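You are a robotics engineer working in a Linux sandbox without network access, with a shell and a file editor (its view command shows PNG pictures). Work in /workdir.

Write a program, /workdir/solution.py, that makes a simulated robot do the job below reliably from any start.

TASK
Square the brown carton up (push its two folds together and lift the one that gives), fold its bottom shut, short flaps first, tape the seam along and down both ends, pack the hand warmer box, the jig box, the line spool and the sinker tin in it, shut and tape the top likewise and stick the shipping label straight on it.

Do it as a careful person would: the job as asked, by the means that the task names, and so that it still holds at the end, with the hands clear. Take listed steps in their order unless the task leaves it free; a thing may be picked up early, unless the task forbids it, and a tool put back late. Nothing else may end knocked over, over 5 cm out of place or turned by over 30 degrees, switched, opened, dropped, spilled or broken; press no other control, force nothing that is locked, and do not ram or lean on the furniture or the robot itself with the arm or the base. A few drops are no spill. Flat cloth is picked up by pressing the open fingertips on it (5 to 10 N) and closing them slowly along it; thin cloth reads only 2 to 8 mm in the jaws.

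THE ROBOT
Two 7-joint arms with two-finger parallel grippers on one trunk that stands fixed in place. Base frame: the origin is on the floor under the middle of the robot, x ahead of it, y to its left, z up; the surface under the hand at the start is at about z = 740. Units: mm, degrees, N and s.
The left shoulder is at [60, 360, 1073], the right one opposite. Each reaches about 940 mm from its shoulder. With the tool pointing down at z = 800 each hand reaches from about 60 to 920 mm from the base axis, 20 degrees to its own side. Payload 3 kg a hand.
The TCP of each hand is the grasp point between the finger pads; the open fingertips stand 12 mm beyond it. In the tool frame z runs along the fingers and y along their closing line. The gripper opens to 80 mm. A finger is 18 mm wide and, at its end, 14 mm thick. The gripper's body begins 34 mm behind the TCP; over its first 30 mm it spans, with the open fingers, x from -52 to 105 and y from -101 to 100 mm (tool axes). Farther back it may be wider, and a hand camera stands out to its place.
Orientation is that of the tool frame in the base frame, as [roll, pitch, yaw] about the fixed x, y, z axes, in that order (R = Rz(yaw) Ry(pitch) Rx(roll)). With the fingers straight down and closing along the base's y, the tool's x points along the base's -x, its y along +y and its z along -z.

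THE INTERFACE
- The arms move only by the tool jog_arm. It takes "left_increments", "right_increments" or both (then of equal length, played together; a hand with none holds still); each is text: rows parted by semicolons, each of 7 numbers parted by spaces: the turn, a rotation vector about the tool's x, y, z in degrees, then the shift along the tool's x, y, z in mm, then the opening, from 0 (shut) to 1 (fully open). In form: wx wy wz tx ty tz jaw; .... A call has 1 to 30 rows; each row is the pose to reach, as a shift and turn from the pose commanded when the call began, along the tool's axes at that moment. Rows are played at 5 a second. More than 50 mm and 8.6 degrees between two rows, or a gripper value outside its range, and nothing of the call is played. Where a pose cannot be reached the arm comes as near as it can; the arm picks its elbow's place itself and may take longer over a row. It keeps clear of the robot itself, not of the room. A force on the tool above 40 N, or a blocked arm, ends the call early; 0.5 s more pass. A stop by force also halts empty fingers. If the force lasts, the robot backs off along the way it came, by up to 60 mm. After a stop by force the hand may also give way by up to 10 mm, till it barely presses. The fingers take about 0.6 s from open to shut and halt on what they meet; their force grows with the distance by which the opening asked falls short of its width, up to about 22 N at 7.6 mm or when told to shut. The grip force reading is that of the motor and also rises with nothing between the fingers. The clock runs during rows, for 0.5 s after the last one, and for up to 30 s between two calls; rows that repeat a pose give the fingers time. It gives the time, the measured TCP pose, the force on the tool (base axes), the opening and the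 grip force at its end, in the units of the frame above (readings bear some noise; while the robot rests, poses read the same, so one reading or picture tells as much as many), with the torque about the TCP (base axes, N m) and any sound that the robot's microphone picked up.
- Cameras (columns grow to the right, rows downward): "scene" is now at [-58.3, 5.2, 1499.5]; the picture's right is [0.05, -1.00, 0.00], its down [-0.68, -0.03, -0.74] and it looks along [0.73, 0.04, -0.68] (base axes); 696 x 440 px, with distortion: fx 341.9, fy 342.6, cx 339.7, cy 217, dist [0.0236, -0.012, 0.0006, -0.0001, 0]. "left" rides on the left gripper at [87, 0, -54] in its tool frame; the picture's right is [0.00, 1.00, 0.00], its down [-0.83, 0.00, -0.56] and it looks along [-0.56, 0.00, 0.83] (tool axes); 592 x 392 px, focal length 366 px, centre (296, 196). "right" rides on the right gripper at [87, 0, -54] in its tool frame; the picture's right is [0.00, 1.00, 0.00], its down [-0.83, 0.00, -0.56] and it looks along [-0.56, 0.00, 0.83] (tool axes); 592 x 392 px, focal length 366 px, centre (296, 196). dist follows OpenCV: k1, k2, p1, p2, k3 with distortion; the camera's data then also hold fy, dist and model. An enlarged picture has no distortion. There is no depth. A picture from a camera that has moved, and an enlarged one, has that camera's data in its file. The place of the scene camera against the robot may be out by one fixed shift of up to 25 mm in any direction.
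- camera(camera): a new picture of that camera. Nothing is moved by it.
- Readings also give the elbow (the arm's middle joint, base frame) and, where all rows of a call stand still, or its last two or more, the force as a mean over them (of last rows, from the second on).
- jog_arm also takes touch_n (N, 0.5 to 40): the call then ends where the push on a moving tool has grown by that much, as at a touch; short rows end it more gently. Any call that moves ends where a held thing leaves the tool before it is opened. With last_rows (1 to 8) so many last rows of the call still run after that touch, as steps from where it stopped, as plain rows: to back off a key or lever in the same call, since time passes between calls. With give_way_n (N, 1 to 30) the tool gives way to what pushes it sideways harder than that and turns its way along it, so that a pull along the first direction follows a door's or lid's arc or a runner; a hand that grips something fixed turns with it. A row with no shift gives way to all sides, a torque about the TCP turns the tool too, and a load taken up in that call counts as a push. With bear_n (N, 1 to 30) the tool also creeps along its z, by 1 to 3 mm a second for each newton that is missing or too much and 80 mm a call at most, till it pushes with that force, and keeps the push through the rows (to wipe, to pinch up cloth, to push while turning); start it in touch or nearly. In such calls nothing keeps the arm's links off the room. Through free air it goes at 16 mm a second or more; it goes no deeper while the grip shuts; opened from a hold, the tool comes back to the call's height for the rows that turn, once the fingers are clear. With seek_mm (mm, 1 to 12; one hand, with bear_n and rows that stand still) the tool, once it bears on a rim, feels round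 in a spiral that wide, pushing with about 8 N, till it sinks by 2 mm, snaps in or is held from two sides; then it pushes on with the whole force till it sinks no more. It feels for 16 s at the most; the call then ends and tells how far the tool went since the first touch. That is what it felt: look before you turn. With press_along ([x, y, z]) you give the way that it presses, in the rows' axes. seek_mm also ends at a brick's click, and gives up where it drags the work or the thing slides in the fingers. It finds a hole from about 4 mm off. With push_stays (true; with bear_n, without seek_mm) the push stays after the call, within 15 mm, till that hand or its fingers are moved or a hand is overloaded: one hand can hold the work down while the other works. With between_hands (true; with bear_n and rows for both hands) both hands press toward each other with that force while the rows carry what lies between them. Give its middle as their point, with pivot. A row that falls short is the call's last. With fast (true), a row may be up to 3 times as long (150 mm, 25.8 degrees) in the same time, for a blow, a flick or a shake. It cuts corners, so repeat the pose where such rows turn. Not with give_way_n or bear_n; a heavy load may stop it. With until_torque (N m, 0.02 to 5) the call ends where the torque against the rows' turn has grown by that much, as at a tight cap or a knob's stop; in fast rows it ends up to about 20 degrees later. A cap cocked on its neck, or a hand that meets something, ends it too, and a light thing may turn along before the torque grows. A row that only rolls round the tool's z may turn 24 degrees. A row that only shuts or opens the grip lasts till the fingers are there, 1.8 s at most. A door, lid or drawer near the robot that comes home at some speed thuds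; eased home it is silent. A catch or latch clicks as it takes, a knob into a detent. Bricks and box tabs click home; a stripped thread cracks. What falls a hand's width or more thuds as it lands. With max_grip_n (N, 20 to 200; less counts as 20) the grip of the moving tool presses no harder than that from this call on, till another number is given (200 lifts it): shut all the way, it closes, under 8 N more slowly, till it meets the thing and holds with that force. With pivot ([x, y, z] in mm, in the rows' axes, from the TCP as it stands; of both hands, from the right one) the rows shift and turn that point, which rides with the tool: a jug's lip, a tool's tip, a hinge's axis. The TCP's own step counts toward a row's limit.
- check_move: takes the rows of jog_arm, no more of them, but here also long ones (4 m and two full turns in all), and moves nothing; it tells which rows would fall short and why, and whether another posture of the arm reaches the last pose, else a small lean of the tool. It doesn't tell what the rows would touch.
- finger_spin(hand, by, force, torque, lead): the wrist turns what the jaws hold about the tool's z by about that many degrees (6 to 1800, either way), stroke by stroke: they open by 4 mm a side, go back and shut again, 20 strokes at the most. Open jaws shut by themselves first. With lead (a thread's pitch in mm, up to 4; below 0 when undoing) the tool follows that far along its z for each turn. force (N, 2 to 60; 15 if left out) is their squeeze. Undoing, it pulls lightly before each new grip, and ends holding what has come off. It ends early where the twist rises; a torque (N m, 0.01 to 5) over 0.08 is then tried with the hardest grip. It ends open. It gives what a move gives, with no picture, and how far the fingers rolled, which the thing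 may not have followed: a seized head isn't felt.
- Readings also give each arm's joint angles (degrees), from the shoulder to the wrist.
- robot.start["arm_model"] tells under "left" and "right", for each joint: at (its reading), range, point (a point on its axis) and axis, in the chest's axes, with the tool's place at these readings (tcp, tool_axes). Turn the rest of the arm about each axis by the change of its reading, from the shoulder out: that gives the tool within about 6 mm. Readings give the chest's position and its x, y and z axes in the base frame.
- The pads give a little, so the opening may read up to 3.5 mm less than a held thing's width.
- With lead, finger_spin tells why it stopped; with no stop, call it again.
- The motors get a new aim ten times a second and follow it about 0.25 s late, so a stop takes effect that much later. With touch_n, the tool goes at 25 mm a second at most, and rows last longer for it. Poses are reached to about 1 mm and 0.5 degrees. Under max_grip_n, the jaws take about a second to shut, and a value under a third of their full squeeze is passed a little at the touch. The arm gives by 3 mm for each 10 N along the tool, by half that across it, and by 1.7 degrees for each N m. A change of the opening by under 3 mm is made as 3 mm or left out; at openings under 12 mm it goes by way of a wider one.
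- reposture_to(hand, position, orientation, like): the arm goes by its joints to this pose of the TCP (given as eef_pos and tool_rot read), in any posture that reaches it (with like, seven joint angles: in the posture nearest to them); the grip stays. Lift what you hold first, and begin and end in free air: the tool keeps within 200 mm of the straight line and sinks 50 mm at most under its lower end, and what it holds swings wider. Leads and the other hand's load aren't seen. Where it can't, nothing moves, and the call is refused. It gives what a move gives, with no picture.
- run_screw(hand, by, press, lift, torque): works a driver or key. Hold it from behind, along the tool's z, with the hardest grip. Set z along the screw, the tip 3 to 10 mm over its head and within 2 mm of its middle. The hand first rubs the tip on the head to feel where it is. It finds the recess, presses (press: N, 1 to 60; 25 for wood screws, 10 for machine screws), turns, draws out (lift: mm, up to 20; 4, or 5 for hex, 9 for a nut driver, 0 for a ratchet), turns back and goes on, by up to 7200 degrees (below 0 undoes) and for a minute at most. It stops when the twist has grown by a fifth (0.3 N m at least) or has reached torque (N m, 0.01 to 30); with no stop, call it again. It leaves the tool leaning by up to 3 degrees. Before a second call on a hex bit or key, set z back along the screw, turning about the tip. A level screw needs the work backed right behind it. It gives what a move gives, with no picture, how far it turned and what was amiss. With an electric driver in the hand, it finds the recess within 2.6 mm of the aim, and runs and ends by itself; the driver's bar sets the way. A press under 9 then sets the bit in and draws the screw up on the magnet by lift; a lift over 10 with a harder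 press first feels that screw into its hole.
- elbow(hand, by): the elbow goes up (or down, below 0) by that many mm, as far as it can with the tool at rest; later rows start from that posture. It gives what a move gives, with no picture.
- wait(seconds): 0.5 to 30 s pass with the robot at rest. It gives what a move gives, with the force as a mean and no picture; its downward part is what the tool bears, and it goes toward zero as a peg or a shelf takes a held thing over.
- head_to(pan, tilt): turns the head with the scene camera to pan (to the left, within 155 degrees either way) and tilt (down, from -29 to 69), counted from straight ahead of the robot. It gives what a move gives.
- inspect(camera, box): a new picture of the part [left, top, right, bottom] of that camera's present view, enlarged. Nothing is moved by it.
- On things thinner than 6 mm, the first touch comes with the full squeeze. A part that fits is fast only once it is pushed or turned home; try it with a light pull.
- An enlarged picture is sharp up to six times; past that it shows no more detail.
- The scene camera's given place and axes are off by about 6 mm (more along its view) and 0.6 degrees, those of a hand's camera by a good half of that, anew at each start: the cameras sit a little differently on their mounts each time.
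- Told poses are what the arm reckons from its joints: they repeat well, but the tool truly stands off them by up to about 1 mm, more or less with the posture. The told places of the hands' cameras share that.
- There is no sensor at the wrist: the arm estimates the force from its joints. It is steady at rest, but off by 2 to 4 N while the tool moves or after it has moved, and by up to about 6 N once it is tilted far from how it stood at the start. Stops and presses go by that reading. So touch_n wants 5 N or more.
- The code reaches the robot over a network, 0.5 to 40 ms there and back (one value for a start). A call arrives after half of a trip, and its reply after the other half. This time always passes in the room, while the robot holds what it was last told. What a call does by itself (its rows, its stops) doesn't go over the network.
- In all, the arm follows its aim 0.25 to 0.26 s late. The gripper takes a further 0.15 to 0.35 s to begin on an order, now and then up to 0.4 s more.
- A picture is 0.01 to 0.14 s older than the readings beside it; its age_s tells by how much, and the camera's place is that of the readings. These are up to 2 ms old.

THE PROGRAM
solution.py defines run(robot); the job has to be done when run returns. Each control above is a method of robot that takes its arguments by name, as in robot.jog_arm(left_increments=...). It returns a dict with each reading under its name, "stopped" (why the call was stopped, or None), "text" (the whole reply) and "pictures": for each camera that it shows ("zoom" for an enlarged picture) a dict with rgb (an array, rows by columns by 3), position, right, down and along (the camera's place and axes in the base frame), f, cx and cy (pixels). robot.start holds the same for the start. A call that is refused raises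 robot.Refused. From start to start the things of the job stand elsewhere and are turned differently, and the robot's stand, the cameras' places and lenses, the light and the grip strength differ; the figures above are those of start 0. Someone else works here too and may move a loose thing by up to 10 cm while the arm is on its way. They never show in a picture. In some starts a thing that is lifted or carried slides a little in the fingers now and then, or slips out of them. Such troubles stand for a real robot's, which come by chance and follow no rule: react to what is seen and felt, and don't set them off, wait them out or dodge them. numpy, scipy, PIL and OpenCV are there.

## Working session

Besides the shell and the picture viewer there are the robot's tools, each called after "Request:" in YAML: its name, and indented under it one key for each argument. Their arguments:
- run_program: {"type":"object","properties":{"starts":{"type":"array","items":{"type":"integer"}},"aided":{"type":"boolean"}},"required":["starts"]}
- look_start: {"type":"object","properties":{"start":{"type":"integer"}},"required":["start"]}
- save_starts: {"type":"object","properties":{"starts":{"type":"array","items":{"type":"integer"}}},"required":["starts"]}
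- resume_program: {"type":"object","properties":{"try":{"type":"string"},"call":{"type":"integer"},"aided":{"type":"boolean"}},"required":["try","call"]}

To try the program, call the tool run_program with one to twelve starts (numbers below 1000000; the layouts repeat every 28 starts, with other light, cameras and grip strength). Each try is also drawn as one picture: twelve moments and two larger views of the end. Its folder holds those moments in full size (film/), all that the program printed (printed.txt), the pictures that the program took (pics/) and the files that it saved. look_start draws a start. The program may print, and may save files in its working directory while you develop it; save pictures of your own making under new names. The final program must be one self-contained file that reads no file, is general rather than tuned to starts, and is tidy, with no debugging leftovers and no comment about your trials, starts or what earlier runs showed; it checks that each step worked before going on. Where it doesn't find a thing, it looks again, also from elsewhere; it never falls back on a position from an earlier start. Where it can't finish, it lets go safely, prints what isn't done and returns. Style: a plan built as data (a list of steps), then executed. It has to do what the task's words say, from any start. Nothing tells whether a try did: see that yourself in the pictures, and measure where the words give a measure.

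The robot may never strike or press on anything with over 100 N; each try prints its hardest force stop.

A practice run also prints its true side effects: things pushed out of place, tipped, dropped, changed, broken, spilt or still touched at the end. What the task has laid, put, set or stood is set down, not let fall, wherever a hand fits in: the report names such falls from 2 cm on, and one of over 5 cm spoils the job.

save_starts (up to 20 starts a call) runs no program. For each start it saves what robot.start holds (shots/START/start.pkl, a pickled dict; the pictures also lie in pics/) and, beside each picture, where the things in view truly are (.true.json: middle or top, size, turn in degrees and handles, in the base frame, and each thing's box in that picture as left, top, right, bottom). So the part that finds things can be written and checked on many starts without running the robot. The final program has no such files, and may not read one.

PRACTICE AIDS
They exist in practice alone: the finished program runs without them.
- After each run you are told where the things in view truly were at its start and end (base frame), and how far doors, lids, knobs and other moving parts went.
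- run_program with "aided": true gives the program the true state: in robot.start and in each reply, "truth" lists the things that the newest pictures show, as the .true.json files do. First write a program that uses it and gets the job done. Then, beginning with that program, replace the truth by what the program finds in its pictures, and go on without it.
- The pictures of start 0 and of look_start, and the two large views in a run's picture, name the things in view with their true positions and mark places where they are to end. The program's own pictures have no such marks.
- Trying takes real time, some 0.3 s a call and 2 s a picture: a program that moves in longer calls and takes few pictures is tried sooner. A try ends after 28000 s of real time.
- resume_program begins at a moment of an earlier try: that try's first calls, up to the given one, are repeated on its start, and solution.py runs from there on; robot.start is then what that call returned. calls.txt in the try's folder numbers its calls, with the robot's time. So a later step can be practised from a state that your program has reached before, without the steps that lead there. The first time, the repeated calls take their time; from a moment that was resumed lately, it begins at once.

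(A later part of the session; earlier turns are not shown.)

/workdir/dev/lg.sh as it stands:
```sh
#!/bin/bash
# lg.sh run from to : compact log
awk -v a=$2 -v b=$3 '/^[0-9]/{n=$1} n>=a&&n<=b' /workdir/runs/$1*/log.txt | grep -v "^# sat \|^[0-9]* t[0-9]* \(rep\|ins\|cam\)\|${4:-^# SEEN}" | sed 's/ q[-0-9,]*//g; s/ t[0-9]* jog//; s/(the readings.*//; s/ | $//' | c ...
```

Request:
run_program:
  starts: [0,1,8,14]
  aided: true

```text
start 0: the program ran to its end; ended at 817 s after 482 calls; force stops 0; side effects: none; picture: runs/064_start0/film.png
truly, at the start (base frame, mm): brown carton middle [750.0, -175.0, 742.0], turned -90.0 degrees; hand warmer box middle [611.0, 194.0, 757.0], turned 17.0 degrees; brown carton inside top [705.0, -175.0, 818.0], turned -90.0 degrees; jig box middle [848.0, 223.0, 753.0], turned -110.0 degrees; line spool middle [742.0, 150.0, 752.0], turned -27.0 degrees; sinker tin middle [672.0, -3.0, 754.0], turned -27.0 degrees; shipping label middle [858.0, 48.0, 815.0], turned -84.0 degrees; brown carton back bottom flap middle [661.0, -325.0, 751.0], turned to 0.0 degrees (shut 90.0, open 0.0); brown carton right bottom flap middle [665.0, -350.0, 744.0], turned to -0.0 degrees (shut 90.0, open 0.0); brown carton front bottom flap middle [661.0, -175.0, 742.0], turned to 0.0 degrees (shut 90.0, open 0.0); brown carton left bottom flap middle [665.0, -150.0, 748.0], turned to 0.0 degrees (shut 90.0, open 0.0); brown carton back wall middle [750.0, -325.0, 751.0], turned to 178.0 degrees (shut 90.0, open 0.0); brown carton left wall middle [750.0, -150.0, 748.0], turned to 2.0 degrees (shut 90.0, open 0.0); brown carton back top flap middle [839.0, -325.0, 751.0], turned to 0.0 degrees (shut 90.0, open 0.0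); label feeder middle [884.0, 51.0, 777.0], turned -84.0 degrees
truly, at the end (base frame, mm): brown carton middle [596.0, -87.0, 866.0], turned -59.0 degrees; hand warmer box middle [600.0, 218.0, 757.0], turned -90.0 degrees; brown carton inside top [662.0, -48.0, 911.0], turned -59.0 degrees; jig box middle [848.0, 223.0, 753.0], turned -110.0 degrees; line spool middle [782.0, 344.0, 752.0], turned -38.0 degrees; sinker tin middle [721.0, 260.0, 754.0], turned -32.0 degrees; shipping label middle [858.0, 48.0, 815.0], turned -84.0 degrees; brown carton right bottom flap middle [696.0, -104.0, 913.0], turned to 90.0 degrees (shut 90.0, open 0.0); brown carton right wall middle [715.0, -137.0, 866.0], turned to 88.6 degrees (shut 90.0, open 0.0); brown carton back bottom flap middle [697.0, -31.0, 917.0], turned to 90.3 degrees (shut 90.0, open 0.0); brown carton front bottom flap middle [628.0, -68.0, 917.0], turned to 90.3 degrees (shut 90.0, open 0.0); brown carton back wall middle [729.0, -11.0, 866.0], turned to 91.4 degrees (shut 90.0, open 0.0); brown carton right top flap middle [715.0, -137.0, 782.0], turned to 0.0 degrees (shut 90.0, open 0.0); brown carton left bottom flap middle [629.0, 5.0, 913.0], turned to 90.0 degrees (shut 90.0, open 0.0); brown carton back top flap middle [728.0, -12.0, 778.0], turned to 2.0 degrees (shut 90.0, open 0.0); brown carton left wall middle [610.0, 38.0, 866.0], turned to 88.6 degrees (shut 90.0, open 0.0)
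truly, parts that move: brown carton back bottom flap turns from 90 (shut) to 0 (open) degrees: 0 at the start, -2.9 to 90.3 on the way, 90.3 at the end; brown carton right bottom flap turns from 90 (shut) to 0 (open) degrees: -0 at the start, -0 to 143.8 on the way, 90 at the end; brown carton front bottom flap turns from 90 (shut) to 0 (open) degrees: 0 at the start, 0 to 90.3 on the way, 90.3 at the end; brown carton left bottom flap turns from 90 (shut) to 0 (open) degrees: 0 at the start, 0 to 142.4 on the way, 90 at the end; brown carton back wall turns from 90 (shut) to 0 (open) degrees: 178 at the start, 45 to 178 on the way, 91.4 at the end; brown carton left wall turns from 90 (shut) to 0 (open) degrees: 2 at the start, 2 to 135.1 on the way, 88.6 at the end; brown carton back top flap turns from 90 (shut) to 0 (open) degrees: 0 at the start, 0 to 2.7 on the way, 2 at the end; brown carton left top flap turns from 90 (shut) to 0 (open) degrees: 0 at the start, 0 to 0 on the way, -0 at the end
0@0; 1@31 [660. -60.] 122; 2@31; 3@124; 4@145; 5@165; slip [0.  0.2 1.8] -1.3 -1.4 -2.2 -2.3 -1.1 -6.0   TROUBLE #245 tape the bottom there is no tape on the left end
slip [ 0.  -0.1  2.2] -0.7 -1.7 -1.9 -2.5 -1.0 -6.0   TROUBLE #324 tape the bottom there is no tape on the left end
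slip [ 1.   0.2 -0.7] -0.1 -1.5 -1.4 -2.0 -1.1 -6.5   TROUBLE #403 tape the bottom there is no tape on the left end
slip [0.4 0.2 0.5] -0.7 -1.4 -2.3 -2.3 -2.2 -5.8   TROUBLE #482 tape the bottom there is no tape on the left end

start 1: the program ran to its end; ended at 1534 s after 871 calls; force stops 0; side effects: hand warmer box was let fall 2 cm into its place; sinker tin was let fall 3 cm into its place; picture: runs/064_start1/film.png
truly, at the start (base frame, mm): hand warmer box middle [801.0, 170.0, 757.0], turned 7.0 degrees; brown carton inside top [676.0, -195.0, 818.0], turned -100.0 degrees; jig box middle [557.0, -24.0, 753.0], turned -173.0 degrees; line spool middle [656.0, 238.0, 752.0], turned -60.0 degrees; sinker tin middle [668.0, 31.0, 754.0], turned 74.0 degrees; shipping label middle [840.0, -2.0, 815.0], turned -76.0 degrees; brown carton back bottom flap middle [606.0, -334.0, 751.0], turned to 0.0 degrees (shut 90.0, open 0.0); brown carton right bottom flap middle [605.0, -360.0, 744.0], turned to -0.0 degrees (shut 90.0, open 0.0); brown carton back wall middle [694.0, -350.0, 751.0], turned to 178.0 degrees (shut 90.0, open 0.0); brown carton front bottom flap middle [633.0, -187.0, 742.0], turned to 0.0 degrees (shut 90.0, open 0.0); brown carton left bottom flap middle [641.0, -163.0, 748.0], turned to 0.0 degrees (shut 90.0, open 0.0); brown carton left wall middle [725.0, -178.0, 748.0], turned to 2.0 degrees (shut 90.0, open 0.0); brown carton back top flap middle [781.0, -366.0, 751.0], turned to 0.0 degrees (shut 90.0, open 0.0); brown carton front top flap middle [808.0, -218.0, 742.0], turned to 0.0 degrees (shut 90.0, open 0.0); brown carton left top flap middle [808.0, -193.0, 748.0], turned to 0.0 degrees (shut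 90.0, open 0.0); blue tape gun middle [746.0, -576.0, 769.0], turned 4.0 degrees
truly, at the end (base frame, mm): brown carton middle [777.0, -171.0, 792.0], turned -85.0 degrees; shipping label middle [619.0, -5.0, 740.0], turned -29.0 degrees
truly, parts that move: brown carton back bottom flap turns from 90 (shut) to 0 (open) degrees: 0 at the start, -2.9 to 90.3 on the way, 90 at the end; brown carton right bottom flap turns from 90 (shut) to 0 (open) degrees: -0 at the start, -0 to 147.8 on the way, 89.7 at the end; brown carton back wall turns from 90 (shut) to 0 (open) degrees: 178 at the start, 45 to 178 on the way, 90.2 at the end; brown carton front bottom flap turns from 90 (shut) to 0 (open) degrees: 0 at the start, 0 to 90.3 on the way, 90 at the end; brown carton left bottom flap turns from 90 (shut) to 0 (open) degrees: 0 at the start, 0 to 138.2 on the way, 89.7 at the end; brown carton left wall turns from 90 (shut) to 0 (open) degrees: 2 at the start, 2 to 135.1 on the way, 89.8 at the end; brown carton back top flap turns from 90 (shut) to 0 (open) degrees: 0 at the start, -87.8 to 90.3 on the way, 90.1 at the end; brown carton front top flap turns from 90 (shut) to 0 (open) degrees: 0 at the start, -86.6 to 90.3 on the way, 90.2 at the end
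0@0; 1@31 [620. -60.] 120; 2@31; 3@109; 4@130; 5@150; slip [ 0.4 -0.4 -1.1] 0.8 -2.2 -1.5 -0.9 -0.5 -6.0   TROUBLE #228 tape the bottom there is no tape on the left end
slip [ 0.4 -0.1  0. ] 1.1 -1.7 -1.9 -1.2 0.0 -6.3   TROUBLE #306 tape the bottom there is no tape on the left end
slip [ 0.9 -0.3 -0.3] 0.2 -2.1 -1.5 -0.9 -0.3 -6.8   TROUBLE #383 tape the bottom there is no tape on the left end
slip [ 1.3 -0.3 -1.1] 0.7 -2.3 -1.5 -0.7 -0.2 -6.6 6@163 snap; 7@460; 8@487; 9@508; 10@526; 11@540; 12@572; 13@602; 14@630; 15@660; 16@677; slip [ 0.6  0.  -1.2] 0.4 -1.6 -1.3 -0.9 -0.4 -6.7 17@690 snap;   TROUBLE #790 take the label the label stayed on its feeder
  TROUBLE #819 take the label the poses are out of reach
  TROUBLE #845 take the label the poses are out of reach
  TROUBLE #871 take the label the poses are out of reach

start 8: the program ran to its end; ended at 1284 s after 773 calls; force stops 2, the hardest at 40 N; side effects: parcel label is still touched; jig box was let fall 2 cm into its place; line spool was let fall 2 cm into its place; sinker tin was let fall 3 cm into its place; picture: runs/064_start8/film.png
truly, at the start (base frame, mm): brown carton middle [650.0, -275.0, 742.0], turned -90.0 degrees; hand warmer box middle [679.0, -59.0, 757.0], turned 100.0 degrees; brown carton inside top [605.0, -275.0, 818.0], turned -90.0 degrees; jig box middle [522.0, -41.0, 753.0], turned -115.0 degrees; line spool middle [749.0, 35.0, 752.0], turned -80.0 degrees; sinker tin middle [522.0, 67.0, 754.0], turned -108.0 degrees; shipping label middle [796.0, -90.0, 815.0], turned -93.0 degrees; brown carton front bottom flap middle [561.0, -275.0, 742.0], turned to 0.0 degrees (shut 90.0, open 0.0); brown carton back bottom flap middle [561.0, -425.0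, 751.0], turned to 0.0 degrees (shut 90.0, open 0.0); brown carton left bottom flap middle [565.0, -250.0, 748.0], turned to 0.0 degrees (shut 90.0, open 0.0); brown carton left wall middle [650.0, -250.0, 748.0], turned to 2.0 degrees (shut 90.0, open 0.0); brown carton back wall middle [650.0, -425.0, 751.0], turned to 178.0 degrees (shut 90.0, open 0.0); brown carton left top flap middle [735.0, -250.0, 748.0], turned to 0.0 degrees (shut 90.0, open 0.0); brown carton front top flap middle [739.0, -275.0, 742.0], turned to 0.0 degrees (shut 90.0, open 0.0); brown carton back top flap middle [739.0, -425.0, 751.0], turned to 0.0 degrees (shut 90.0, open 0.0); label feeder middle [822.0, -91.0, 777.0], turned -93.0 degrees
truly, at the end (base frame, mm): brown carton middle [640.0, 82.0, 792.0], turned -70.0 degrees; shipping label middle [483.0, 395.0, 1133.0], turned 110.0 degrees
truly, parts that move: brown carton front bottom flap turns from 90 (shut) to 0 (open) degrees: 0 at the start, 0 to 90.3 on the way, 90 at the end; brown carton back bottom flap turns from 90 (shut) to 0 (open) degrees: 0 at the start, -2.9 to 90.3 on the way, 90 at the end; brown carton left bottom flap turns from 90 (shut) to 0 (open) degrees: 0 at the start, 0 to 144.6 on the way, 89.7 at the end; brown carton left wall turns from 90 (shut) to 0 (open) degrees: 2 at the start, 2 to 135.1 on the way, 89.2 at the end; brown carton back wall turns from 90 (shut) to 0 (open) degrees: 178 at the start, 45 to 178 on the way, 90.8 at the end; brown carton left top flap turns from 90 (shut) to 0 (open) degrees: 0 at the start, -80.9 to 138.7 on the way, 90 at the end; brown carton front top flap turns from 90 (shut) to 0 (open) degrees: 0 at the start, -110.5 to 90.3 on the way, 90.3 at the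 end; brown carton back top flap turns from 90 (shut) to 0 (open) degrees: 0 at the start, -87.9 to 90.3 on the way, 90.2 at the end
0@0; 1@30 [590. -60.] 118; 2@30; 3@145; 4@166; 5@186; slip [ 2.5  0.3 -2.2] 1.3 2.5 -1.1 -0.1 -0.0 -3.3 6@199 snap; 7@265; 8@292; 9@314; 10@331; 11@345; 12@376; 13@406; 14@449; 15@480; 16@498; slip [ 2.  -0.2 -3.9] 0.9 0.2 -9.1 -5.6   TROUBLE #625 tape the top there is no tape on the seam at -70, the seam at -50, the seam at -30, the seam at -10, the seam at 10, the seam at 30, the seam at 50, the seam at 70, the seam at 90, the left end
slip [ 1.   0.4 -1.4] 1.5 -0.5 -0.9 -0.3 0.1 -4.3 17@533 snap;   TROUBLE #757 take the label the label stayed on its feeder
  TROUBLE #765 take the label there is no room to take the label
  TROUBLE #769 take the label there is no room to take the label
  TROUBLE #773 take the label there is no room to take the label

start 14: the program ran to its end; ended at 1114 s after 659 calls; force stops 0; side effects: hand warmer box was let fall 2 cm into its place; sinker tin was let fall 2 cm into its place; picture: runs/064_start14/film.png
truly, at the start (base frame, mm): brown carton middle [698.0, -166.0, 742.0], turned -85.0 degrees; hand warmer box middle [609.0, 2.0, 757.0], turned 73.0 degrees; brown carton inside top [654.0, -171.0, 818.0], turned -85.0 degrees; jig box middle [492.0, 48.0, 753.0], turned -170.0 degrees; line spool middle [489.0, 226.0, 752.0], turned -120.0 degrees; sinker tin middle [618.0, 207.0, 754.0], turned 88.0 degrees; shipping label middle [720.0, 108.0, 815.0], turned -112.0 degrees; brown carton back bottom flap middle [624.0, -324.0, 751.0], turned to 0.0 degrees (shut 90.0, open 0.0); brown carton back wall middle [712.0, -316.0, 751.0], turned to 178.0 degrees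 (shut 90.0, open 0.0); brown carton front bottom flap middle [610.0, -175.0, 742.0], turned to 0.0 degrees (shut 90.0, open 0.0); brown carton left bottom flap middle [611.0, -149.0, 748.0], turned to 0.0 degrees (shut 90.0, open 0.0); brown carton left wall middle [696.0, -141.0, 748.0], turned to 2.0 degrees (shut 90.0, open 0.0); brown carton back top flap middle [801.0, -307.0, 751.0], turned to 0.0 degrees (shut 90.0, open 0.0); label feeder middle [744.0, 98.0, 777.0], turned -112.0 degrees; brown carton left top flap middle [780.0, -133.0, 748.0], turned to 0.0 degrees (shut 90.0, open 0.0); brown carton front top flap middle [787.0, -158.0, 742.0], turned to 0.0 degrees (shut 90.0, open 0.0)
truly, at the end (base frame, mm): brown carton middle [631.0, -39.0, 792.0], turned -63.0 degrees; hand warmer box middle [548.0, -14.0, 764.0], turned -134.0 degrees; shipping label middle [595.0, -59.0, 845.0], turned -153.0 degrees
truly, parts that move: brown carton back bottom flap turns from 90 (shut) to 0 (open) degrees: 0 at the start, -2.9 to 90.3 on the way, 90 at the end; brown carton back wall turns from 90 (shut) to 0 (open) degrees: 178 at the start, 45 to 178 on the way, 90.6 at the end; brown carton front bottom flap turns from 90 (shut) to 0 (open) degrees: 0 at the start, 0 to 90.3 on the way, 90 at the end; brown carton left bottom flap turns from 90 (shut) to 0 (open) degrees: 0 at the start, 0 to 141.3 on the way, 89.7 at the end; brown carton left wall turns from 90 (shut) to 0 (open) degrees: 2 at the start, 2 to 135.1 on the way, 89.4 at the end; brown carton back top flap turns from 90 (shut) to 0 (open) degrees: 0 at the start, -85.8 to 90.3 on the way, 90.1 at the end; brown carton left top flap turns from 90 (shut) to 0 (open) degrees: 0 at the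 start, -80.2 to 138.6 on the way, 90 at the end; brown carton front top flap turns from 90 (shut) to 0 (open) degrees: 0 at the start, -87.6 to 90.3 on the way, 90.3 at the end
0@0; 1@31 [590. -60.] 118; 2@31; 3@150; 4@171; 5@191; slip [-0.7 -0.5 -1.8] -0.1 0.4 -0.7 -0.4 -0.2 -6.1 6@204 snap; 7@267; 8@293; 9@315; 10@332; 11@346; 12@376; 13@404; 14@432; 15@463; 16@484; slip [ 0.3 -0.5 -2.3] -0.5 -0.1 -0.9 -0.3 -0.3 -5.0 17@522 snap; 18@608; label [ 6.3 -4.6  1.9  8.7] 0.46 0.05 stuck (array([5.1, 2.5]), np.float64(0.0)) 19@622; 20@658;
```

```bash
cd /workdir; grep "^# sat" runs/064_start0/log.txt | awk '{printf "%s ",$NF}'; echo; grep "^# sat" runs/064_start1/log.txt | awk '{printf "%s ",$NF}'; echo; dev/lg.sh 064_start0 200 245 "^# SEEN" | tail -16 | cut -c1-120; grep -n "^2[34][0-9] .* \(ins\|cam\)" runs/064_start0/log.txt | cut -c1-100; cat dev/crop.py
```

```text
28 28 28 28 28 28 28 28 29 29 0 30 28 28 28 28 28 28 28 29 29 29 0 30 28 28 28 28 28 28 28 28 29 30 0 30 28 28 28 28 28 28 28 28 28 30 -0 30 29 28 28 28 28 28 29 28 29 29 1 31 29 28 28 28 28 28 28 28 29 30 0 30 28 28 28 28 29 28 28 29 29 29 0 30 
28 28 28 29 29 29 29 29 29 30 1 29 28 28 29 29 29 28 29 30 29 30 1 30 29 28 28 29 29 29 29 29 29 30 1 30 29 28 28 29 29 28 29 29 28 30 1 30 29 29 29 29 29 29 29 29 29 30 1 30 28 28 29 29 28 29 29 28 29 30 0 30 28 28 29 29 29 29 29 29 29 30 25 30 29 28 29 30 29 29 29 29 29 29 25 26 
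214 l6 | L 671,42,934 F-4,1,20 g0 R 726,-184,1082 F-3,1,2 g22
215 r7 | L 672,42,934 F-4,2,20 g0 R 696,-136,1082 F-3,-0,2 g22 | heard: rip, rip
216 r9 | L 672,42,934 F-4,1,20 g0 R 658,-76,1080 F-4,0,3 g22 | heard: rip
217 r30 | L 672,42,934 F-4,1,20 g0 R 502,175,1007 F-5,0,-1 g23
218 r7 | L 672,42,934 F-3,1,20 g0 R 503,172,973 F-4,2,-0 g23
219 r17 | L 672,42,934 F-3,1,20 g0 R 541,111,1038 F-5,3,-3 g23 | heard: snap
220 r13 | L 672,42,934 F-2,1,20 g0 R 510,160,1024 F-3,-0,-0 g23
221 l3 | L 695,49,1043 F-2,1,-0 g0 R 511,161,1023 F-3,-0,-1 g23
230 r4 | L 467,383,1198 F-1,1,0 g0 R 790,-632,807 F-4,0,-4 g22
231 r1 | L 467,383,1198 F-1,0,0 g0 R 790,-632,778 F-2,-0,1 g22
232 r4 | L 467,383,1198 F-1,0,0 g0 R 790,-632,776 F-2,0,2 g48
233 r3 | L 466,383,1198 F-1,0,-0 g0 R 790,-632,816 F-3,1,1 g48
234 r3 | L 467,383,1198 F-1,1,-0 g0 R 790,-632,945 F-2,0,-0 g48
# fit 125050 0.84 0.001
#   C 656 -52 122 92 90 90 90 90 err [-0.2 -1.4] 0.0 in=656,-50,911/-58
# TROUBLE there is no tape on the left end
287:235 t0 cam {'camera': 'right'} |  | taken
293:240 t0 ins {'camera': 'scene', 'box': [204, 97, 452, 288]} |  | 2.32 times; it has an f, cx and 
294:241 t0 ins {'camera': 'left', 'box': [122, 92, 501, 383]} |  | 1.35 times; it has an f, cx and c
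295:242 t0 ins {'camera': 'right', 'box': [79, 82, 469, 382]} |  | 1.31 times; it has an f, cx and c
311:245 t0 cam {'camera': 'right'} |  | taken
317:249 t0 ins {'camera': 'scene', 'box': [204, 97, 451, 288]} |  | 2.32 times; it has an f, cx and 
import sys,glob
from PIL import Image,ImageEnhance
# crop.py run idx... (negative = from the end); centre crops, brightened
fs=sorted(glob.glob('/workdir/runs/%s*/pics/*.png'%sys.argv[1])); ks=[int(a) for a in sys.argv[2:]]
W=Image.new('RGB',(400*len(ks),400))
for n,k in enumerate(ks):
    i=Image.open(fs[k]).convert('RGB'); w,h=i.size; s=int(h*.42); print(fs[k].split('/')[-1],end=' ')
    W.paste(ImageEnhance.Brightness(i.crop((w//2-s,h//2-s-10,w//2+s,h//2+s-10)).resize((400,400),Image.LANCZOS)).enhance(1.4),(400*n,0))
W.save('/workdir/pics/m.png')
```

```bash
cd /workdir; ls runs/064_start0/pics/*.png | grep -n "/2[34]" | cut -c1-60; python - <<'E'
from PIL import Image,ImageEnhance
import glob
fs=sorted(glob.glob('/workdir/runs/064_start0/pics/24*.png'))
W=Image.new('RGB',(1184,784))
for n,f in enumerate(fs[:4]):
    print(f); W.paste(ImageEnhance.Brightness(Image.open(f).convert('RGB').resize((592,392))).enhance(1.3),(592*(n%2),392*(n//2)))
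W.save('/workdir/pics/m.png')
E
```

```text
52:runs/064_start0/pics/233_zoom.png
53:runs/064_start0/pics/234_zoom.png
54:runs/064_start0/pics/235_right.png
```

View /workdir/pics/m.png

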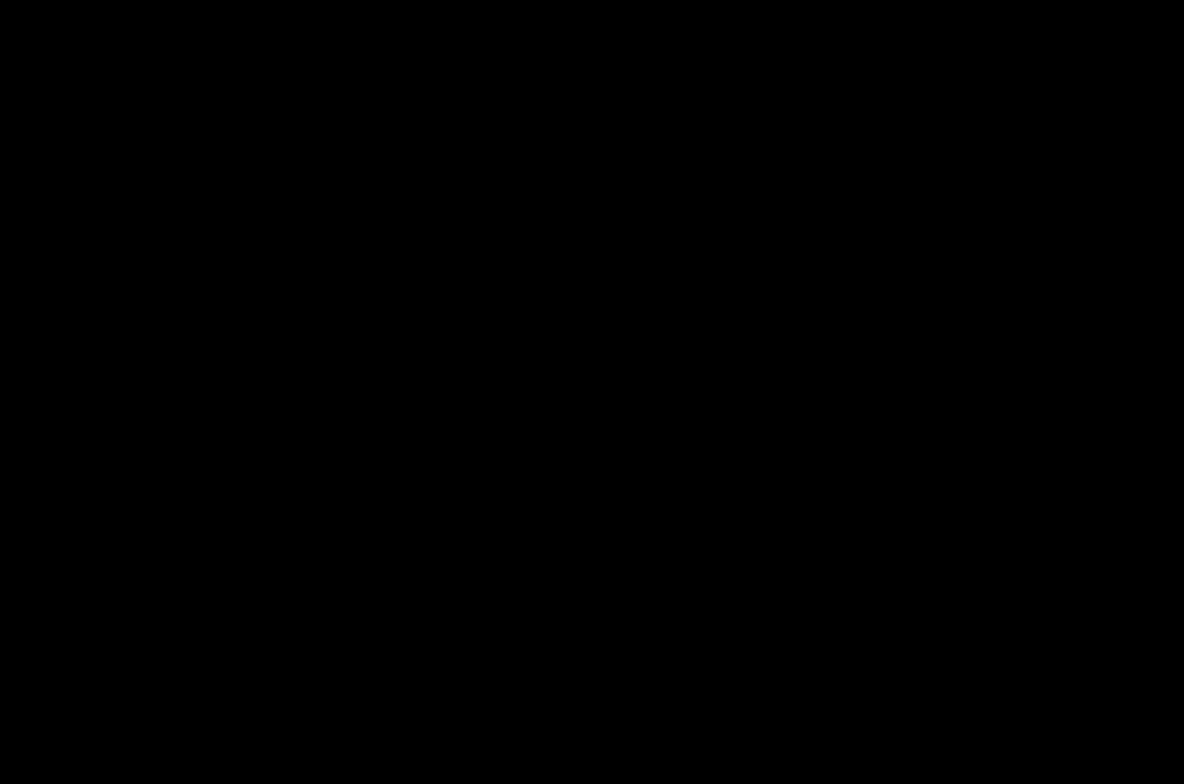

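```bash
cd /workdir; ls runs/064_start0/pics/*.png | sed -n 44,58p | xargs -n1 basename | tr '\n' ' '; python dev/crop.py 064_start0 50 51 52
```

```text
194_zoom.png 199_zoom.png 207_zoom.png 208_zoom.png 209_zoom.png 216_right.png 218_right.png 221_right.png 233_zoom.png 234_zoom.png 235_right.png 271_right.png 276_zoom.png 277_zoom.png 278_zoom.png 221_right.png 233_zoom.png 234_zoom.png 
```

View /workdir/pics/m.png

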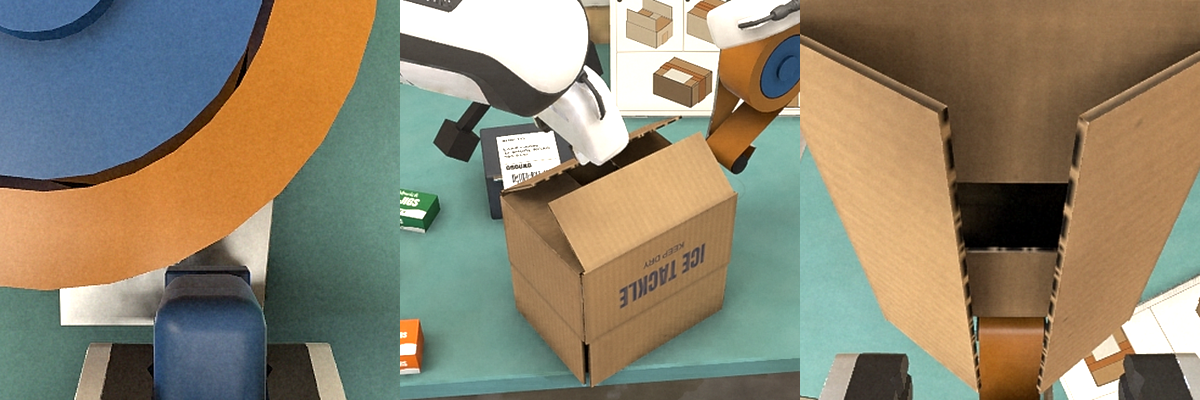

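```bash
cd /workdir; N=$(ls runs/064_start0/pics/*.png | wc -l); ls runs/064_start0/pics/*.png | tail -6 | xargs -n1 basename | tr '\n' ' '; python dev/crop.py 064_start0 55 56 -3
```

```text
485_right.png 520_right.png 525_zoom.png 526_zoom.png 527_zoom.png 530_right.png 276_zoom.png 277_zoom.png 526_zoom.png 
```

View /workdir/pics/m.png

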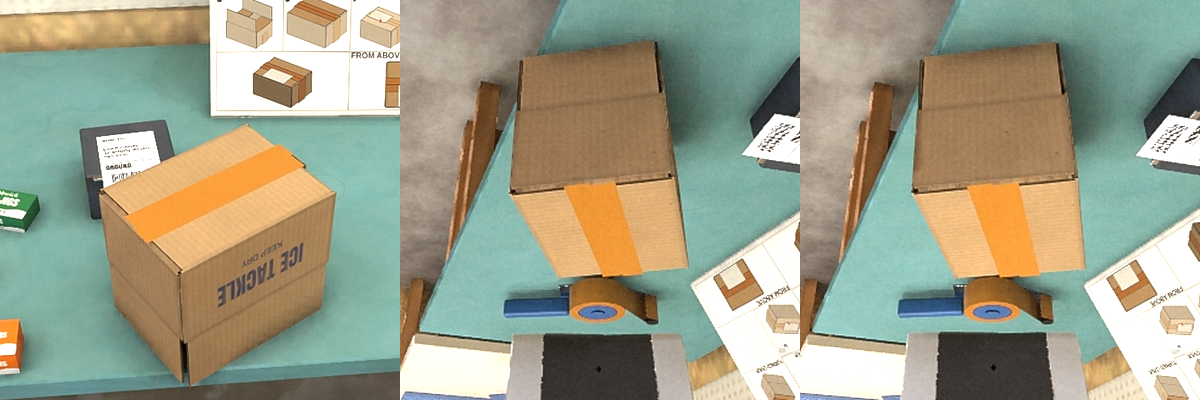

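```bash
cd /workdir; cat > dev/pc.py <<'E'
import sys,glob,re
from PIL import Image,ImageEnhance
# pc.py run:call ... : the picture taken at that logged call (matched by order), centre crop
out=[]
for a in sys.argv[1:]:
    run,call,*z=a.split(':'); d=glob.glob('/workdir/runs/%s*'%run)[0]
    calls=[int(l.split()[0]) for l in open(d+'/log.txt') if re.match(r'\d+ t\d+ (ins|cam)',l)]
    fs=[f for f in sorted(glob.glob(d+'/pics/*.png'),key=lambda f:int(f.split('/')[-1].split('_')[0]))]
    k=min(range(len(calls)),key=lambda k:abs(calls[k]-int(call)))
    f=fs[k-len(calls)]; print(calls[k],f.split('/')[-1],end='; ')
    i=Image.open(f).convert('RGB'); w,h=i.size; s=int(h*(float(z[0]) if z else .42))
    out.append(ImageEnhance.Brightness(i.crop((w//2-s,h//2-s,w//2+s,h//2+s)).resize((400,400),Image.LANCZOS)).enhance(1.3))
W=Image.new('RGB',(400*min(3,len(out)),400*((len(out)+2)//3)))
for n,i in enumerate(out): W.paste(i,(400*(n%3),400*(n//3)))
W.save('/workdir/pics/m.png')
E
for r in 064_start14 064_start8 062_start8; do echo $r; grep -B12 "^# sat the left end" runs/$r/log.txt | grep -c . ; awk '/ ins /{c=c" "$1} /^# sat the left end/{n=split(c,a," "); print a[n-2],a[n-1],a[n],$NF}' runs/$r/log.txt; done
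```

```text
064_start14
27
262 263 264 24
603 604 605 24
064_start8
41
260 261 262 26
620 621 622 1
715 716 717 24
062_start8
13
308 309 310 26
```

```bash
cd /workdir; python dev/pc.py 064_start14:263:.3 064_start14:604:.3 064_start8:716:.3 062_start8:309:.3 064_start14:262:.3 064_start14:605:.3
```

```text
263 303_zoom.png; 604 658_zoom.png; 716 774_zoom.png; 309 353_zoom.png; 262 302_zoom.png; 605 659_zoom.png; 
```

View /workdir/pics/m.png

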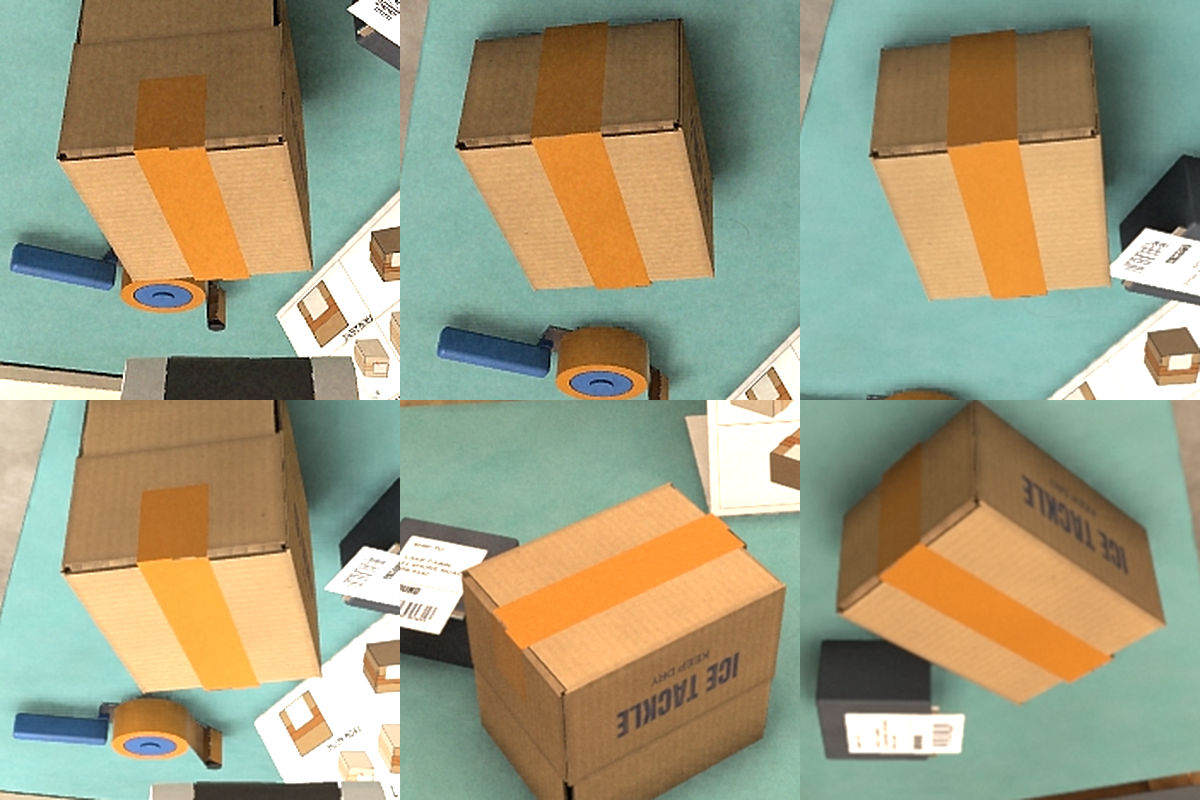

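```bash
cd /workdir; grep -n "limit" runs/064_start8/log.txt | cut -c1-220; dev/lg.sh 064_start8 498 600 | grep -v "^# fit" | cut -c1-140 | head -60
```

```text
756:594 t1010 jog r30 q-19,42,79,122,-115,72,82 | L 638,44,863 F-2,-4,8 g0 R 538,84,1013 F-0,-12,-1 g34 | the left forearm leant on something, up to 33 N / hardest press of base, trunk or arm so far: 32 N / stopped in ro
761:595 t1011 jog r12 q-10,43,73,120,-117,78,84 | L 641,49,863 F-4,-2,8 g0 R 530,98,992 F-5,-12,-5 g37 | the left forearm leant on something, up to 29 N / hardest press of base, trunk or arm so far: 32 N / stopped in row
#   C 613 -49 115 89 -61 87 -51 87 err [-0.7 -1.1] -0.6 in=614,-48,748/-64
# STEP 16 fold the long top flaps
499 l4 r4 | L 466,383,1199 F-0,-1,2 g60 R 466,-463,1198 F-1,0,0 g60
507 l3 r3 | L 552,80,814 F-2,-1,2 g60 R 675,-178,815 F0,-0,-0 g60
508 l3 r3 | L 559,66,814 F-2,1,1 g60 R 668,-163,814 F-1,-0,-1 g60
# MOVED jig box 623.0 -110.0 760.0 -136.0
# MOVED line spool 566.0 -64.0 758.0 143.0
509 l4 r4 | L 564,59,814 F-3,5,3 g60 R 665,-156,814 F3,-5,-1 g60
# MOVED hand warmer box 602.0 12.0 764.0 44.0
# MOVED jig box 626.0 -108.0 760.0 -134.0
# MOVED sinker tin 659.0 -32.0 759.0 -173.0
510 l4 r4 | L 535,44,814 F-2,6,2 g60 R 646,-165,814 F5,-7,-1 g60
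511 l4 r4 | L 527,59,815 F0,-2,1 g60 R 653,-179,813 F0,0,-1 g60
512 l3 r3 | L 520,72,915 F0,-0,2 g60 R 660,-192,915 F1,1,-1 g60
#   C 613 -48 116 90 -61 87 -51 88 err [ 0.  -0.7] -0.6 in=613,-47,748/-63
520 l4 r4 | L 466,383,1199 F-1,-0,2 g80 R 466,-463,1198 F-1,0,-0 g80
# MOVED hand warmer box 595.0 9.0 764.0 48.0
# MOVED jig box 629.0 -109.0 760.0 -130.0
# MOVED line spool 567.0 -69.0 758.0 149.0
# MOVED sinker tin 655.0 -31.0 759.0 -169.0
525 l28 r28 | L 669,-10,853 F3,2,7 g80 R 557,-84,852 F-3,-0,5 g80
526 t907 wai {'seconds': 25} | L 669,-10,852 F3,1,6 g80 R 558,-84,852 F-2,0,4 g80
527 l8 r8 | L 710,10,970 F-2,0,0 g80 R 516,-104,970 F0,1,-2 g80
#   C 611 -49 121 90 47 87 56 87 err [-0.4 -0.9] -0.2 in=611,-49,748/-59
# STEP 17 tape the top
534 l4 r4 | L 466,382,1199 F-0,-0,1 g60 R 466,-463,1198 F-0,0,1 g60
542 l3 r3 | L 538,73,814 F0,-1,4 g60 R 684,-172,814 F0,0,0 g60
543 l2 r2 | L 546,60,814 F0,1,2 g60 R 676,-159,815 F2,-0,-0 g60
544 l4 r4 | L 551,53,814 F-4,5,2 g60 R 672,-151,815 F4,-7,0 g60
# MOVED jig box 623.0 -110.0 760.0 -133.0
# MOVED line spool 564.0 -66.0 758.0 146.0
545 l4 r4 | L 535,45,814 F-4,6,3 g60 R 646,-165,815 F4,-4,-1 g60
546 l4 r4 | L 527,58,814 F2,-2,2 g60 R 653,-179,814 F0,1,-1 g60
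547 l3 r3 | L 520,72,914 F-0,0,1 g60 R 660,-192,914 F2,0,-1 g60
#   C 609 -49 117 90 46 90 56 88 err [-0.6 -0.2] -0.8 in=609,-49,748/-62
555 r4 | L 466,383,1199 F0,0,1 g60 R 466,-463,1198 F-1,1,-1 g48
559 r5 | L 466,383,1199 F1,0,-0 g60 R 620,-662,816 F-1,-0,1 g48
561 r1 | L 466,383,1199 F1,1,-0 g60 R 620,-661,777 F-2,1,0 g48
562 r4 | L 466,383,1199 F1,0,-0 g60 R 620,-661,777 F-2,1,1 g22
564 r4 | L 467,382,1199 F0,1,-1 g60 R 620,-661,807 F-1,2,-4 g22
565 r4 | L 467,382,1199 F1,1,1 g60 R 620,-662,906 F-2,0,-4 g22
566 l4 r4 | L 467,382,1199 F0,1,1 g48 R 620,-662,906 F-2,0,-3 g22
578 l6 | L 579,9,871 F-2,-0,6 g48 R 682,-210,1010 F-2,1,-5 g22
579 l5 | L 580,8,858 F-1,1,18 g47 R 682,-209,1010 F-2,2,-5 g22
580 r2 | L 580,8,858 F-0,-0,17 g47 R 670,-186,987 F-2,1,-6 g22
581 r7 | L 580,8,858 F-1,1,18 g47 R 659,-165,988 F-0,-3,-5 g22
582 r8 | L 580,8,858 F-2,1,19 g47 R 660,-166,1025 F1,-3,-4 g22
583 r14 | L 580,8,858 F-1,1,18 g48 R 646,-141,1047 F3,-9,4 g23
584 r8 | L 580,8,858 F-2,2,18 g48 R 679,-203,1008 F3,-7,-4 g28
# MOVED hand warmer box 596.0 11.0 764.0 44.0
585 r2 | L 580,8,858 F-2,1,18 g48 R 678,-202,1016 F4,-8,-5 g28
586 r2 | L 580,8,858 F-2,2,18 g48 R 673,-194,1008 F6,-10,-4 g30
587 r2 | L 579,9,858 F-2,3,19 g48 R 673,-192,1015 F5,-9,-6 g30
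# MOVED hand warmer box 587.0 35.0 764.0 34.0
# MOVED jig box 591.0 -89.0 760.0 -144.0
# MOVED line spool 541.0 -35.0 758.0 135.0
# MOVED sinker tin 635.0 -18.0 759.0 177.0
588 l4 | L 580,9,885 F0,1,1 g48 R 671,-188,1016 F-0,-2,-6 g27
# MOVED hand warmer box 647.0 70.0 764.0 8.0
# MOVED jig box 598.0 -44.0 760.0 -170.0
```

```bash
cd /workdir; grep -l "leant" runs/06*/log.txt; dev/lg.sh 064_start8 406 449 | grep -v "^# fit" | cut -c1-120 | head -30; dev/lg.sh 064_start8 745 760 "^XX" | cut -c1-120;  dev/lg.sh 064_start1 780 792 "^XX" | cut -c1-120; python dev/pc.py 064_start8:757 064_start1:790 064_start14:622
```

```text
runs/064_start8/log.txt
#   C 618 -39 111 89 -49 -46 -52 -47 err [-0.2 -0.7] 0.2 in=618,-38,748/-69
# STEP 13 pack the line spool
407 l4 | L 466,383,1198 F-0,-1,1 g77 R 467,-462,1198 F-1,0,-1 g0
# MOVED hand warmer box 608.0 7.0 764.0 41.0
# MOVED jig box 617.0 -102.0 760.0 -138.0
411 l4 | L 761,102,806 F0,1,4 g77 R 467,-462,1198 F-2,0,-1 g0
# MOVED hand warmer box 610.0 7.0 770.0 41.0
# MOVED jig box 617.0 -102.0 772.0 -138.0
413 l1 | L 762,102,770 F2,2,10 g77 R 467,-462,1198 F-2,-0,-1 g0
414 l4 | L 762,101,769 F1,2,10 g52 R 467,-462,1198 F-2,-0,-1 g0
# MOVED hand warmer box 609.0 4.0 764.0 43.0
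# MOVED jig box 621.0 -104.0 760.0 -136.0
415 l4 | L 761,100,795 F1,0,3 g52 R 467,-462,1198 F-1,-0,-1 g0
416 l4 | L 761,100,893 F1,-1,-0 g52 R 467,-462,1198 F-1,1,-0 g0
#   C 614 -50 116 89 -61 -47 -51 -47 err [ 0.4 -1. ] -0.1 in=614,-49,748/-64
437 l6 | L 582,-58,832 F-0,1,1 g52 R 467,-462,1198 F-2,-0,0 g0
438 l14 | L 582,-59,796 F0,0,1 g52 R 467,-462,1198 F-2,-0,0 g0 | stopped in row 14 (left hand): the force on the tool ch
# MOVED jig box 627.0 -110.0 760.0 -135.0
439 l4 | L 582,-59,797 F-1,0,3 g66 R 467,-462,1198 F-2,-0,0 g0
# MOVED line spool 569.0 -65.0 758.0 144.0
440 l5 | L 582,-59,846 F1,-0,1 g67 R 467,-462,1198 F-2,-0,0 g0
441 l2 | L 583,-60,926 F-1,1,0 g67 R 468,-462,1198 F-1,0,-2 g0
#   C 614 -50 116 89 -62 -46 -51 -47 err [-0.5 -0.9] -0.2 in=614,-49,748/-64
# STEP 14 pack the sinker tin
# SEEN shipping label [-1.6  0.4  0. ] 0.4
746 l4 | L 707,-85,963 F0,-1,1 g28 R 467,-462,1198 F-1,0,0 g60 | hardest press of base, trunk or arm so far: 32 N
752 l5 | L 729,-87,841 F2,-1,2 g28 R 467,-462,1198 F-2,-0,-1 g60 | hardest press of base, trunk or arm so far: 32 N
753 l4 | L 744,-88,827 F1,-1,3 g28 R 467,-462,1198 F-2,-0,-1 g60 | hardest press of base, trunk or arm so far: 32 N
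# MOVED shipping label 798.0 -90.0 832.0 -92.0
754 l8 | L 743,-87,853 F2,-1,0 g0 R 467,-462,1198 F-1,-0,-1 g60 | hardest press of base, trunk or arm so far: 32 N
# MOVED shipping label 803.0 -90.0 849.0 -92.0
755 l8 | L 754,-87,887 F2,-2,1 g0 R 467,-462,1198 F-1,-0,-1 g60 | hardest press of base, trunk or arm so far: 32 N
# MOVED shipping label 763.0 -89.0 979.0 -92.0
756 l15 | L 724,-86,1027 F1,-3,2 g0 R 467,-462,1198 F-1,0,-2 g60 | hardest press of base, trunk or arm so far: 32 N
# SEEN shipping label [  94.3 -132.2 -164. ] 178.0
# TROUBLE the label stayed on its feeder
# MOVED shipping label 729.0 -96.0 955.0 -151.0
758 l4 | L 724,-86,1027 F1,-3,2 g40 R 467,-462,1198 F-1,0,-2 g60 | hardest press of base, trunk or arm so far: 32 N
# MOVED shipping label 707.0 120.0 1016.0 -98.0
# MOVED shipping label 630.0 314.0 1088.0 11.0
# MOVED shipping label 486.0 395.0 1133.0 109.0
# SEEN shipping label [-1.7  1.   0. ] -0.4
782 l4 | L 754,-22,962 F2,-1,-1 g28 R 466,-462,1198 F0,1,1 g60
785 l5 | L 775,-16,842 F3,-2,-1 g28 R 466,-462,1198 F1,1,2 g60
786 l4 | L 789,-13,827 F4,1,-4 g28 R 466,-462,1198 F1,1,2 g60
# MOVED shipping label 843.0 -1.0 833.0 -76.0
787 l8 | L 789,-12,854 F4,0,-3 g0 R 466,-462,1198 F1,1,2 g60
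# MOVED shipping label 847.0 0.0 849.0 -76.0
788 l8 | L 799,-10,887 F4,0,-1 g0 R 467,-462,1198 F1,1,2 g60
# MOVED shipping label 807.0 -10.0 979.0 -76.0
789 l15 | L 769,-18,1027 F5,-0,-2 g0 R 467,-462,1198 F1,1,2 g60
# SEEN shipping label [ 167.6 -115.7 -164. ] -20.8
# TROUBLE the label stayed on its feeder
# MOVED shipping label 794.0 -14.0 964.0 -77.0
791 l4 | L 769,-18,1027 F4,-1,-2 g40 R 466,-462,1198 F1,1,2 g60
# MOVED shipping label 683.0 284.0 1086.0 -63.0
# MOVED shipping label 456.0 355.0 1140.0 -70.0
757 816_zoom.png; 790 848_zoom.png; 622 677_zoom.png; 
```

View /workdir/pics/m.png

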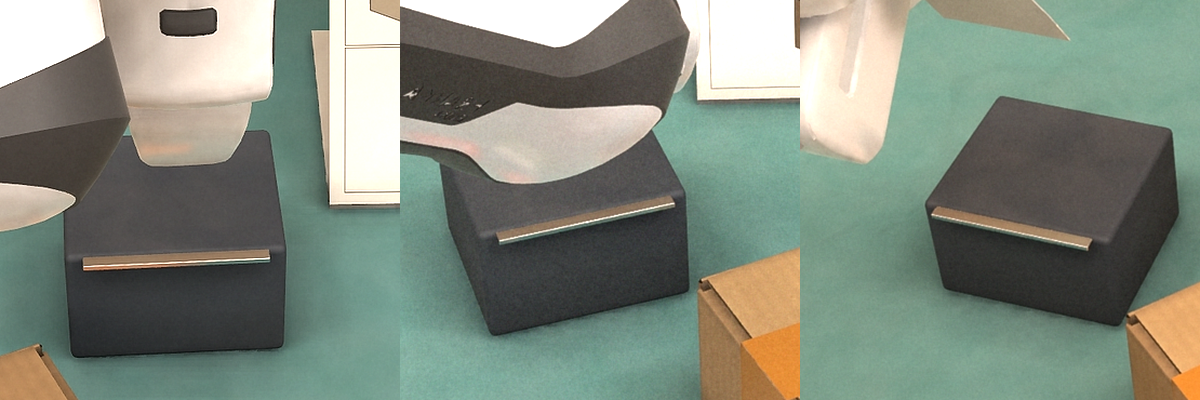

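```bash
cd /workdir; for r in 064_start8 064_start14 064_start1; do echo $r; grep "^#   C\|^# STEP" runs/$r/log.txt | awk '/STEP/{printf " |%s:",$3} /#   C/{printf " %s,%s,%s",$3,$4,$5}' | sed 's/ |/\n|/g' | awk 'NR>3' | tr '\n' ' ' | cut -c1-900; echo; done; grep -h "leant" runs/064_start8/log.txt | cut -c100-400
```

```text
064_start8
|2: 590,-256,90 593,-243,90 |3: 584,-50,118 |4: 584,-49,117 |5: 584,-49,118 |6: 587,-51,120 |7: 597,-102,95 |8: 589,-57,118 |9: 587,-57,117 |10: 618,-39,111 |11: 618,-39,111 |12: 618,-39,111 |13: 614,-50,116 614,-50,116 |14: 614,-49,116 |15: 613,-49,115 |16: 613,-48,116 611,-49,121 |17: 609,-49,117 623,16,82 623,16,82 614,-46,117 614,-47,117 |18: 566,55,110 566,55,110 566,55,110 566,56,109 

064_start14
|2: 660,-211,96 660,-216,95 |3: 592,-62,117 |4: 591,-59,118 |5: 592,-58,118 |6: 594,-59,118 |7: 543,-112,95 |8: 591,-58,118 |9: 590,-58,117 |10: 559,-76,113 |11: 559,-77,113 |12: 559,-76,113 |13: 561,-78,113 |14: 561,-78,113 |15: 560,-77,113 |16: 561,-75,116 561,-75,120 |17: 562,-75,117 563,-76,117 |18: |19: 563,-76,117 |20: 

064_start1
|2: 651,-252,80 647,-259,79 |3: 621,-59,119 |4: 618,-55,119 |5: 618,-55,120 |6: 620,-54,119 620,-54,119 620,-54,119 622,-54,119 621,-54,119 622,-54,119 623,-53,118 623,-53,118 623,-53,118 625,-53,118 |7: 635,-102,95 |8: 621,-60,120 |9: 620,-59,120 |10: 621,-59,114 |11: 621,-59,114 |12: 622,-60,114 |13: 622,-60,114 |14: 622,-60,114 |15: 621,-59,113 |16: 621,-58,117 |17: 622,-58,116 |18: 679,-185,111 679,-186,111 700,-183,95 701,-183,95 700,-180,95 700,-180,95 699,-176,95 

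 | the left forearm leant on something, up to 33 N / hardest press of base, trunk or arm so far: 32 N / stopped in row 22 (right hand): the force on the tool passed its limit at 40 N (the readings are from after the stop); the commanded pose is now the measured o
| the left forearm leant on something, up to 29 N / hardest press of base, trunk or arm so far: 32 N / stopped in row 3 (right hand): the force on the tool passed its limit at 40 N (the readings are from after the stop); the commanded pose is now the measured on
 the left forearm leant on something, up to 28 N / hardest press of base, trunk or arm so far: 32 N / stopped in row 3 (left hand): the arm was blocked (hand on something outside); the commanded pose is now the measured one
he left forearm leant on something, up to 21 N / hardest press of base, trunk or arm so far: 32 N
| the left forearm leant on something, up to 12 N / hardest press of base, trunk or arm so far: 32 N
e left forearm leant on something, up to 12 N / hardest press of base, trunk or arm so far: 32 N
```

```bash
cd /workdir; awk '/^# STEP 10/{p=1} /^# STEP 11/{p=0} p&&/ (jog|wai) /' runs/064_start8/log.txt runs/064_start14/log.txt runs/064_start1/log.txt | sed 's/ t[0-9]* jog//; s/ | $//' | cut -c1-190; grep -h "^#   C" runs/061_start5/log.txt | sed -n 11,14p
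```

```text
336 l4 q32,28,0,110,65,28,-83 r4 q22,16,-1,126,56,49,-142 | L 628,-22,909 F-1,-1,3 g0 R 546,-90,909 F0,2,1 g0
337 l16 q27,41,-1,96,63,33,-85 r16 q21,12,0,140,64,43,-153 | L 703,7,865 F-6,-3,6 g0 R 472,-121,864 F2,2,2 g0
338 t602 wai {'seconds': 12} | L 703,8,865 F-5,-3,6 g0 R 471,-121,864 F2,2,1 g0
339 l8 q33,23,-5,106,54,36,-71 r8 q21,2,-1,131,49,55,-132 | L 657,-13,1000 F-1,-0,2 g0 R 517,-100,1000 F0,1,-1 g0
337 l4 q33,29,-0,109,65,28,-83 r4 q22,16,-2,126,55,48,-141 | L 632,-25,910 F2,-3,4 g0 R 549,-92,908 F-2,1,0 g0
338 l16 q28,41,-2,95,63,34,-85 r16 q22,12,0,140,64,43,-152 | L 705,5,864 F2,-4,3 g0 R 474,-122,865 F1,5,5 g0
339 t603 wai {'seconds': 12} | L 706,6,863 F2,-3,2 g0 R 474,-122,864 F1,5,4 g0
340 l8 q32,23,-4,105,53,36,-71 r8 q21,2,-1,131,49,54,-132 | L 660,-15,1000 F1,-2,-2 g0 R 521,-102,1000 F-2,1,-5 g0
531 l4 q32,32,-0,104,63,27,-79 r4 q-4,22,24,119,41,47,-136 | L 659,-24,908 F-1,-4,0 g0 R 580,-95,909 F3,0,2 g0
532 l16 q27,44,-3,90,62,34,-81 r16 q-8,18,26,134,50,41,-147 | L 733,10,865 F-1,-5,2 g0 R 509,-130,864 F5,4,6 g0
533 t911 wai {'seconds': 12} | L 733,10,865 F-0,-4,2 g0 R 508,-130,864 F4,3,5 g0
534 l8 q32,26,-5,100,52,36,-67 r8 q-7,8,26,124,43,57,-132 | L 688,-12,1000 F-1,-2,-2 g0 R 553,-107,1000 F2,1,1 g0
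#   C 626 -117 95 93 90 90 90 90 err [-2.3 -3.9] 0.1 in=672,-109,819/-85
#   C 630 -58 120 88 0 -0 2 2 err [ 1.1 -1.1] -0.3 in=629,-57,748/-60
#   C 629 -57 119 88 1 -47 1 -47 err [ 1.7 -0.4] -0.1 in=627,-56,748/-61
#   C 631 -54 113 88 -49 -46 -53 -46 err [ 0.8 -1.2] -0.0 in=631,-54,748/-67
```

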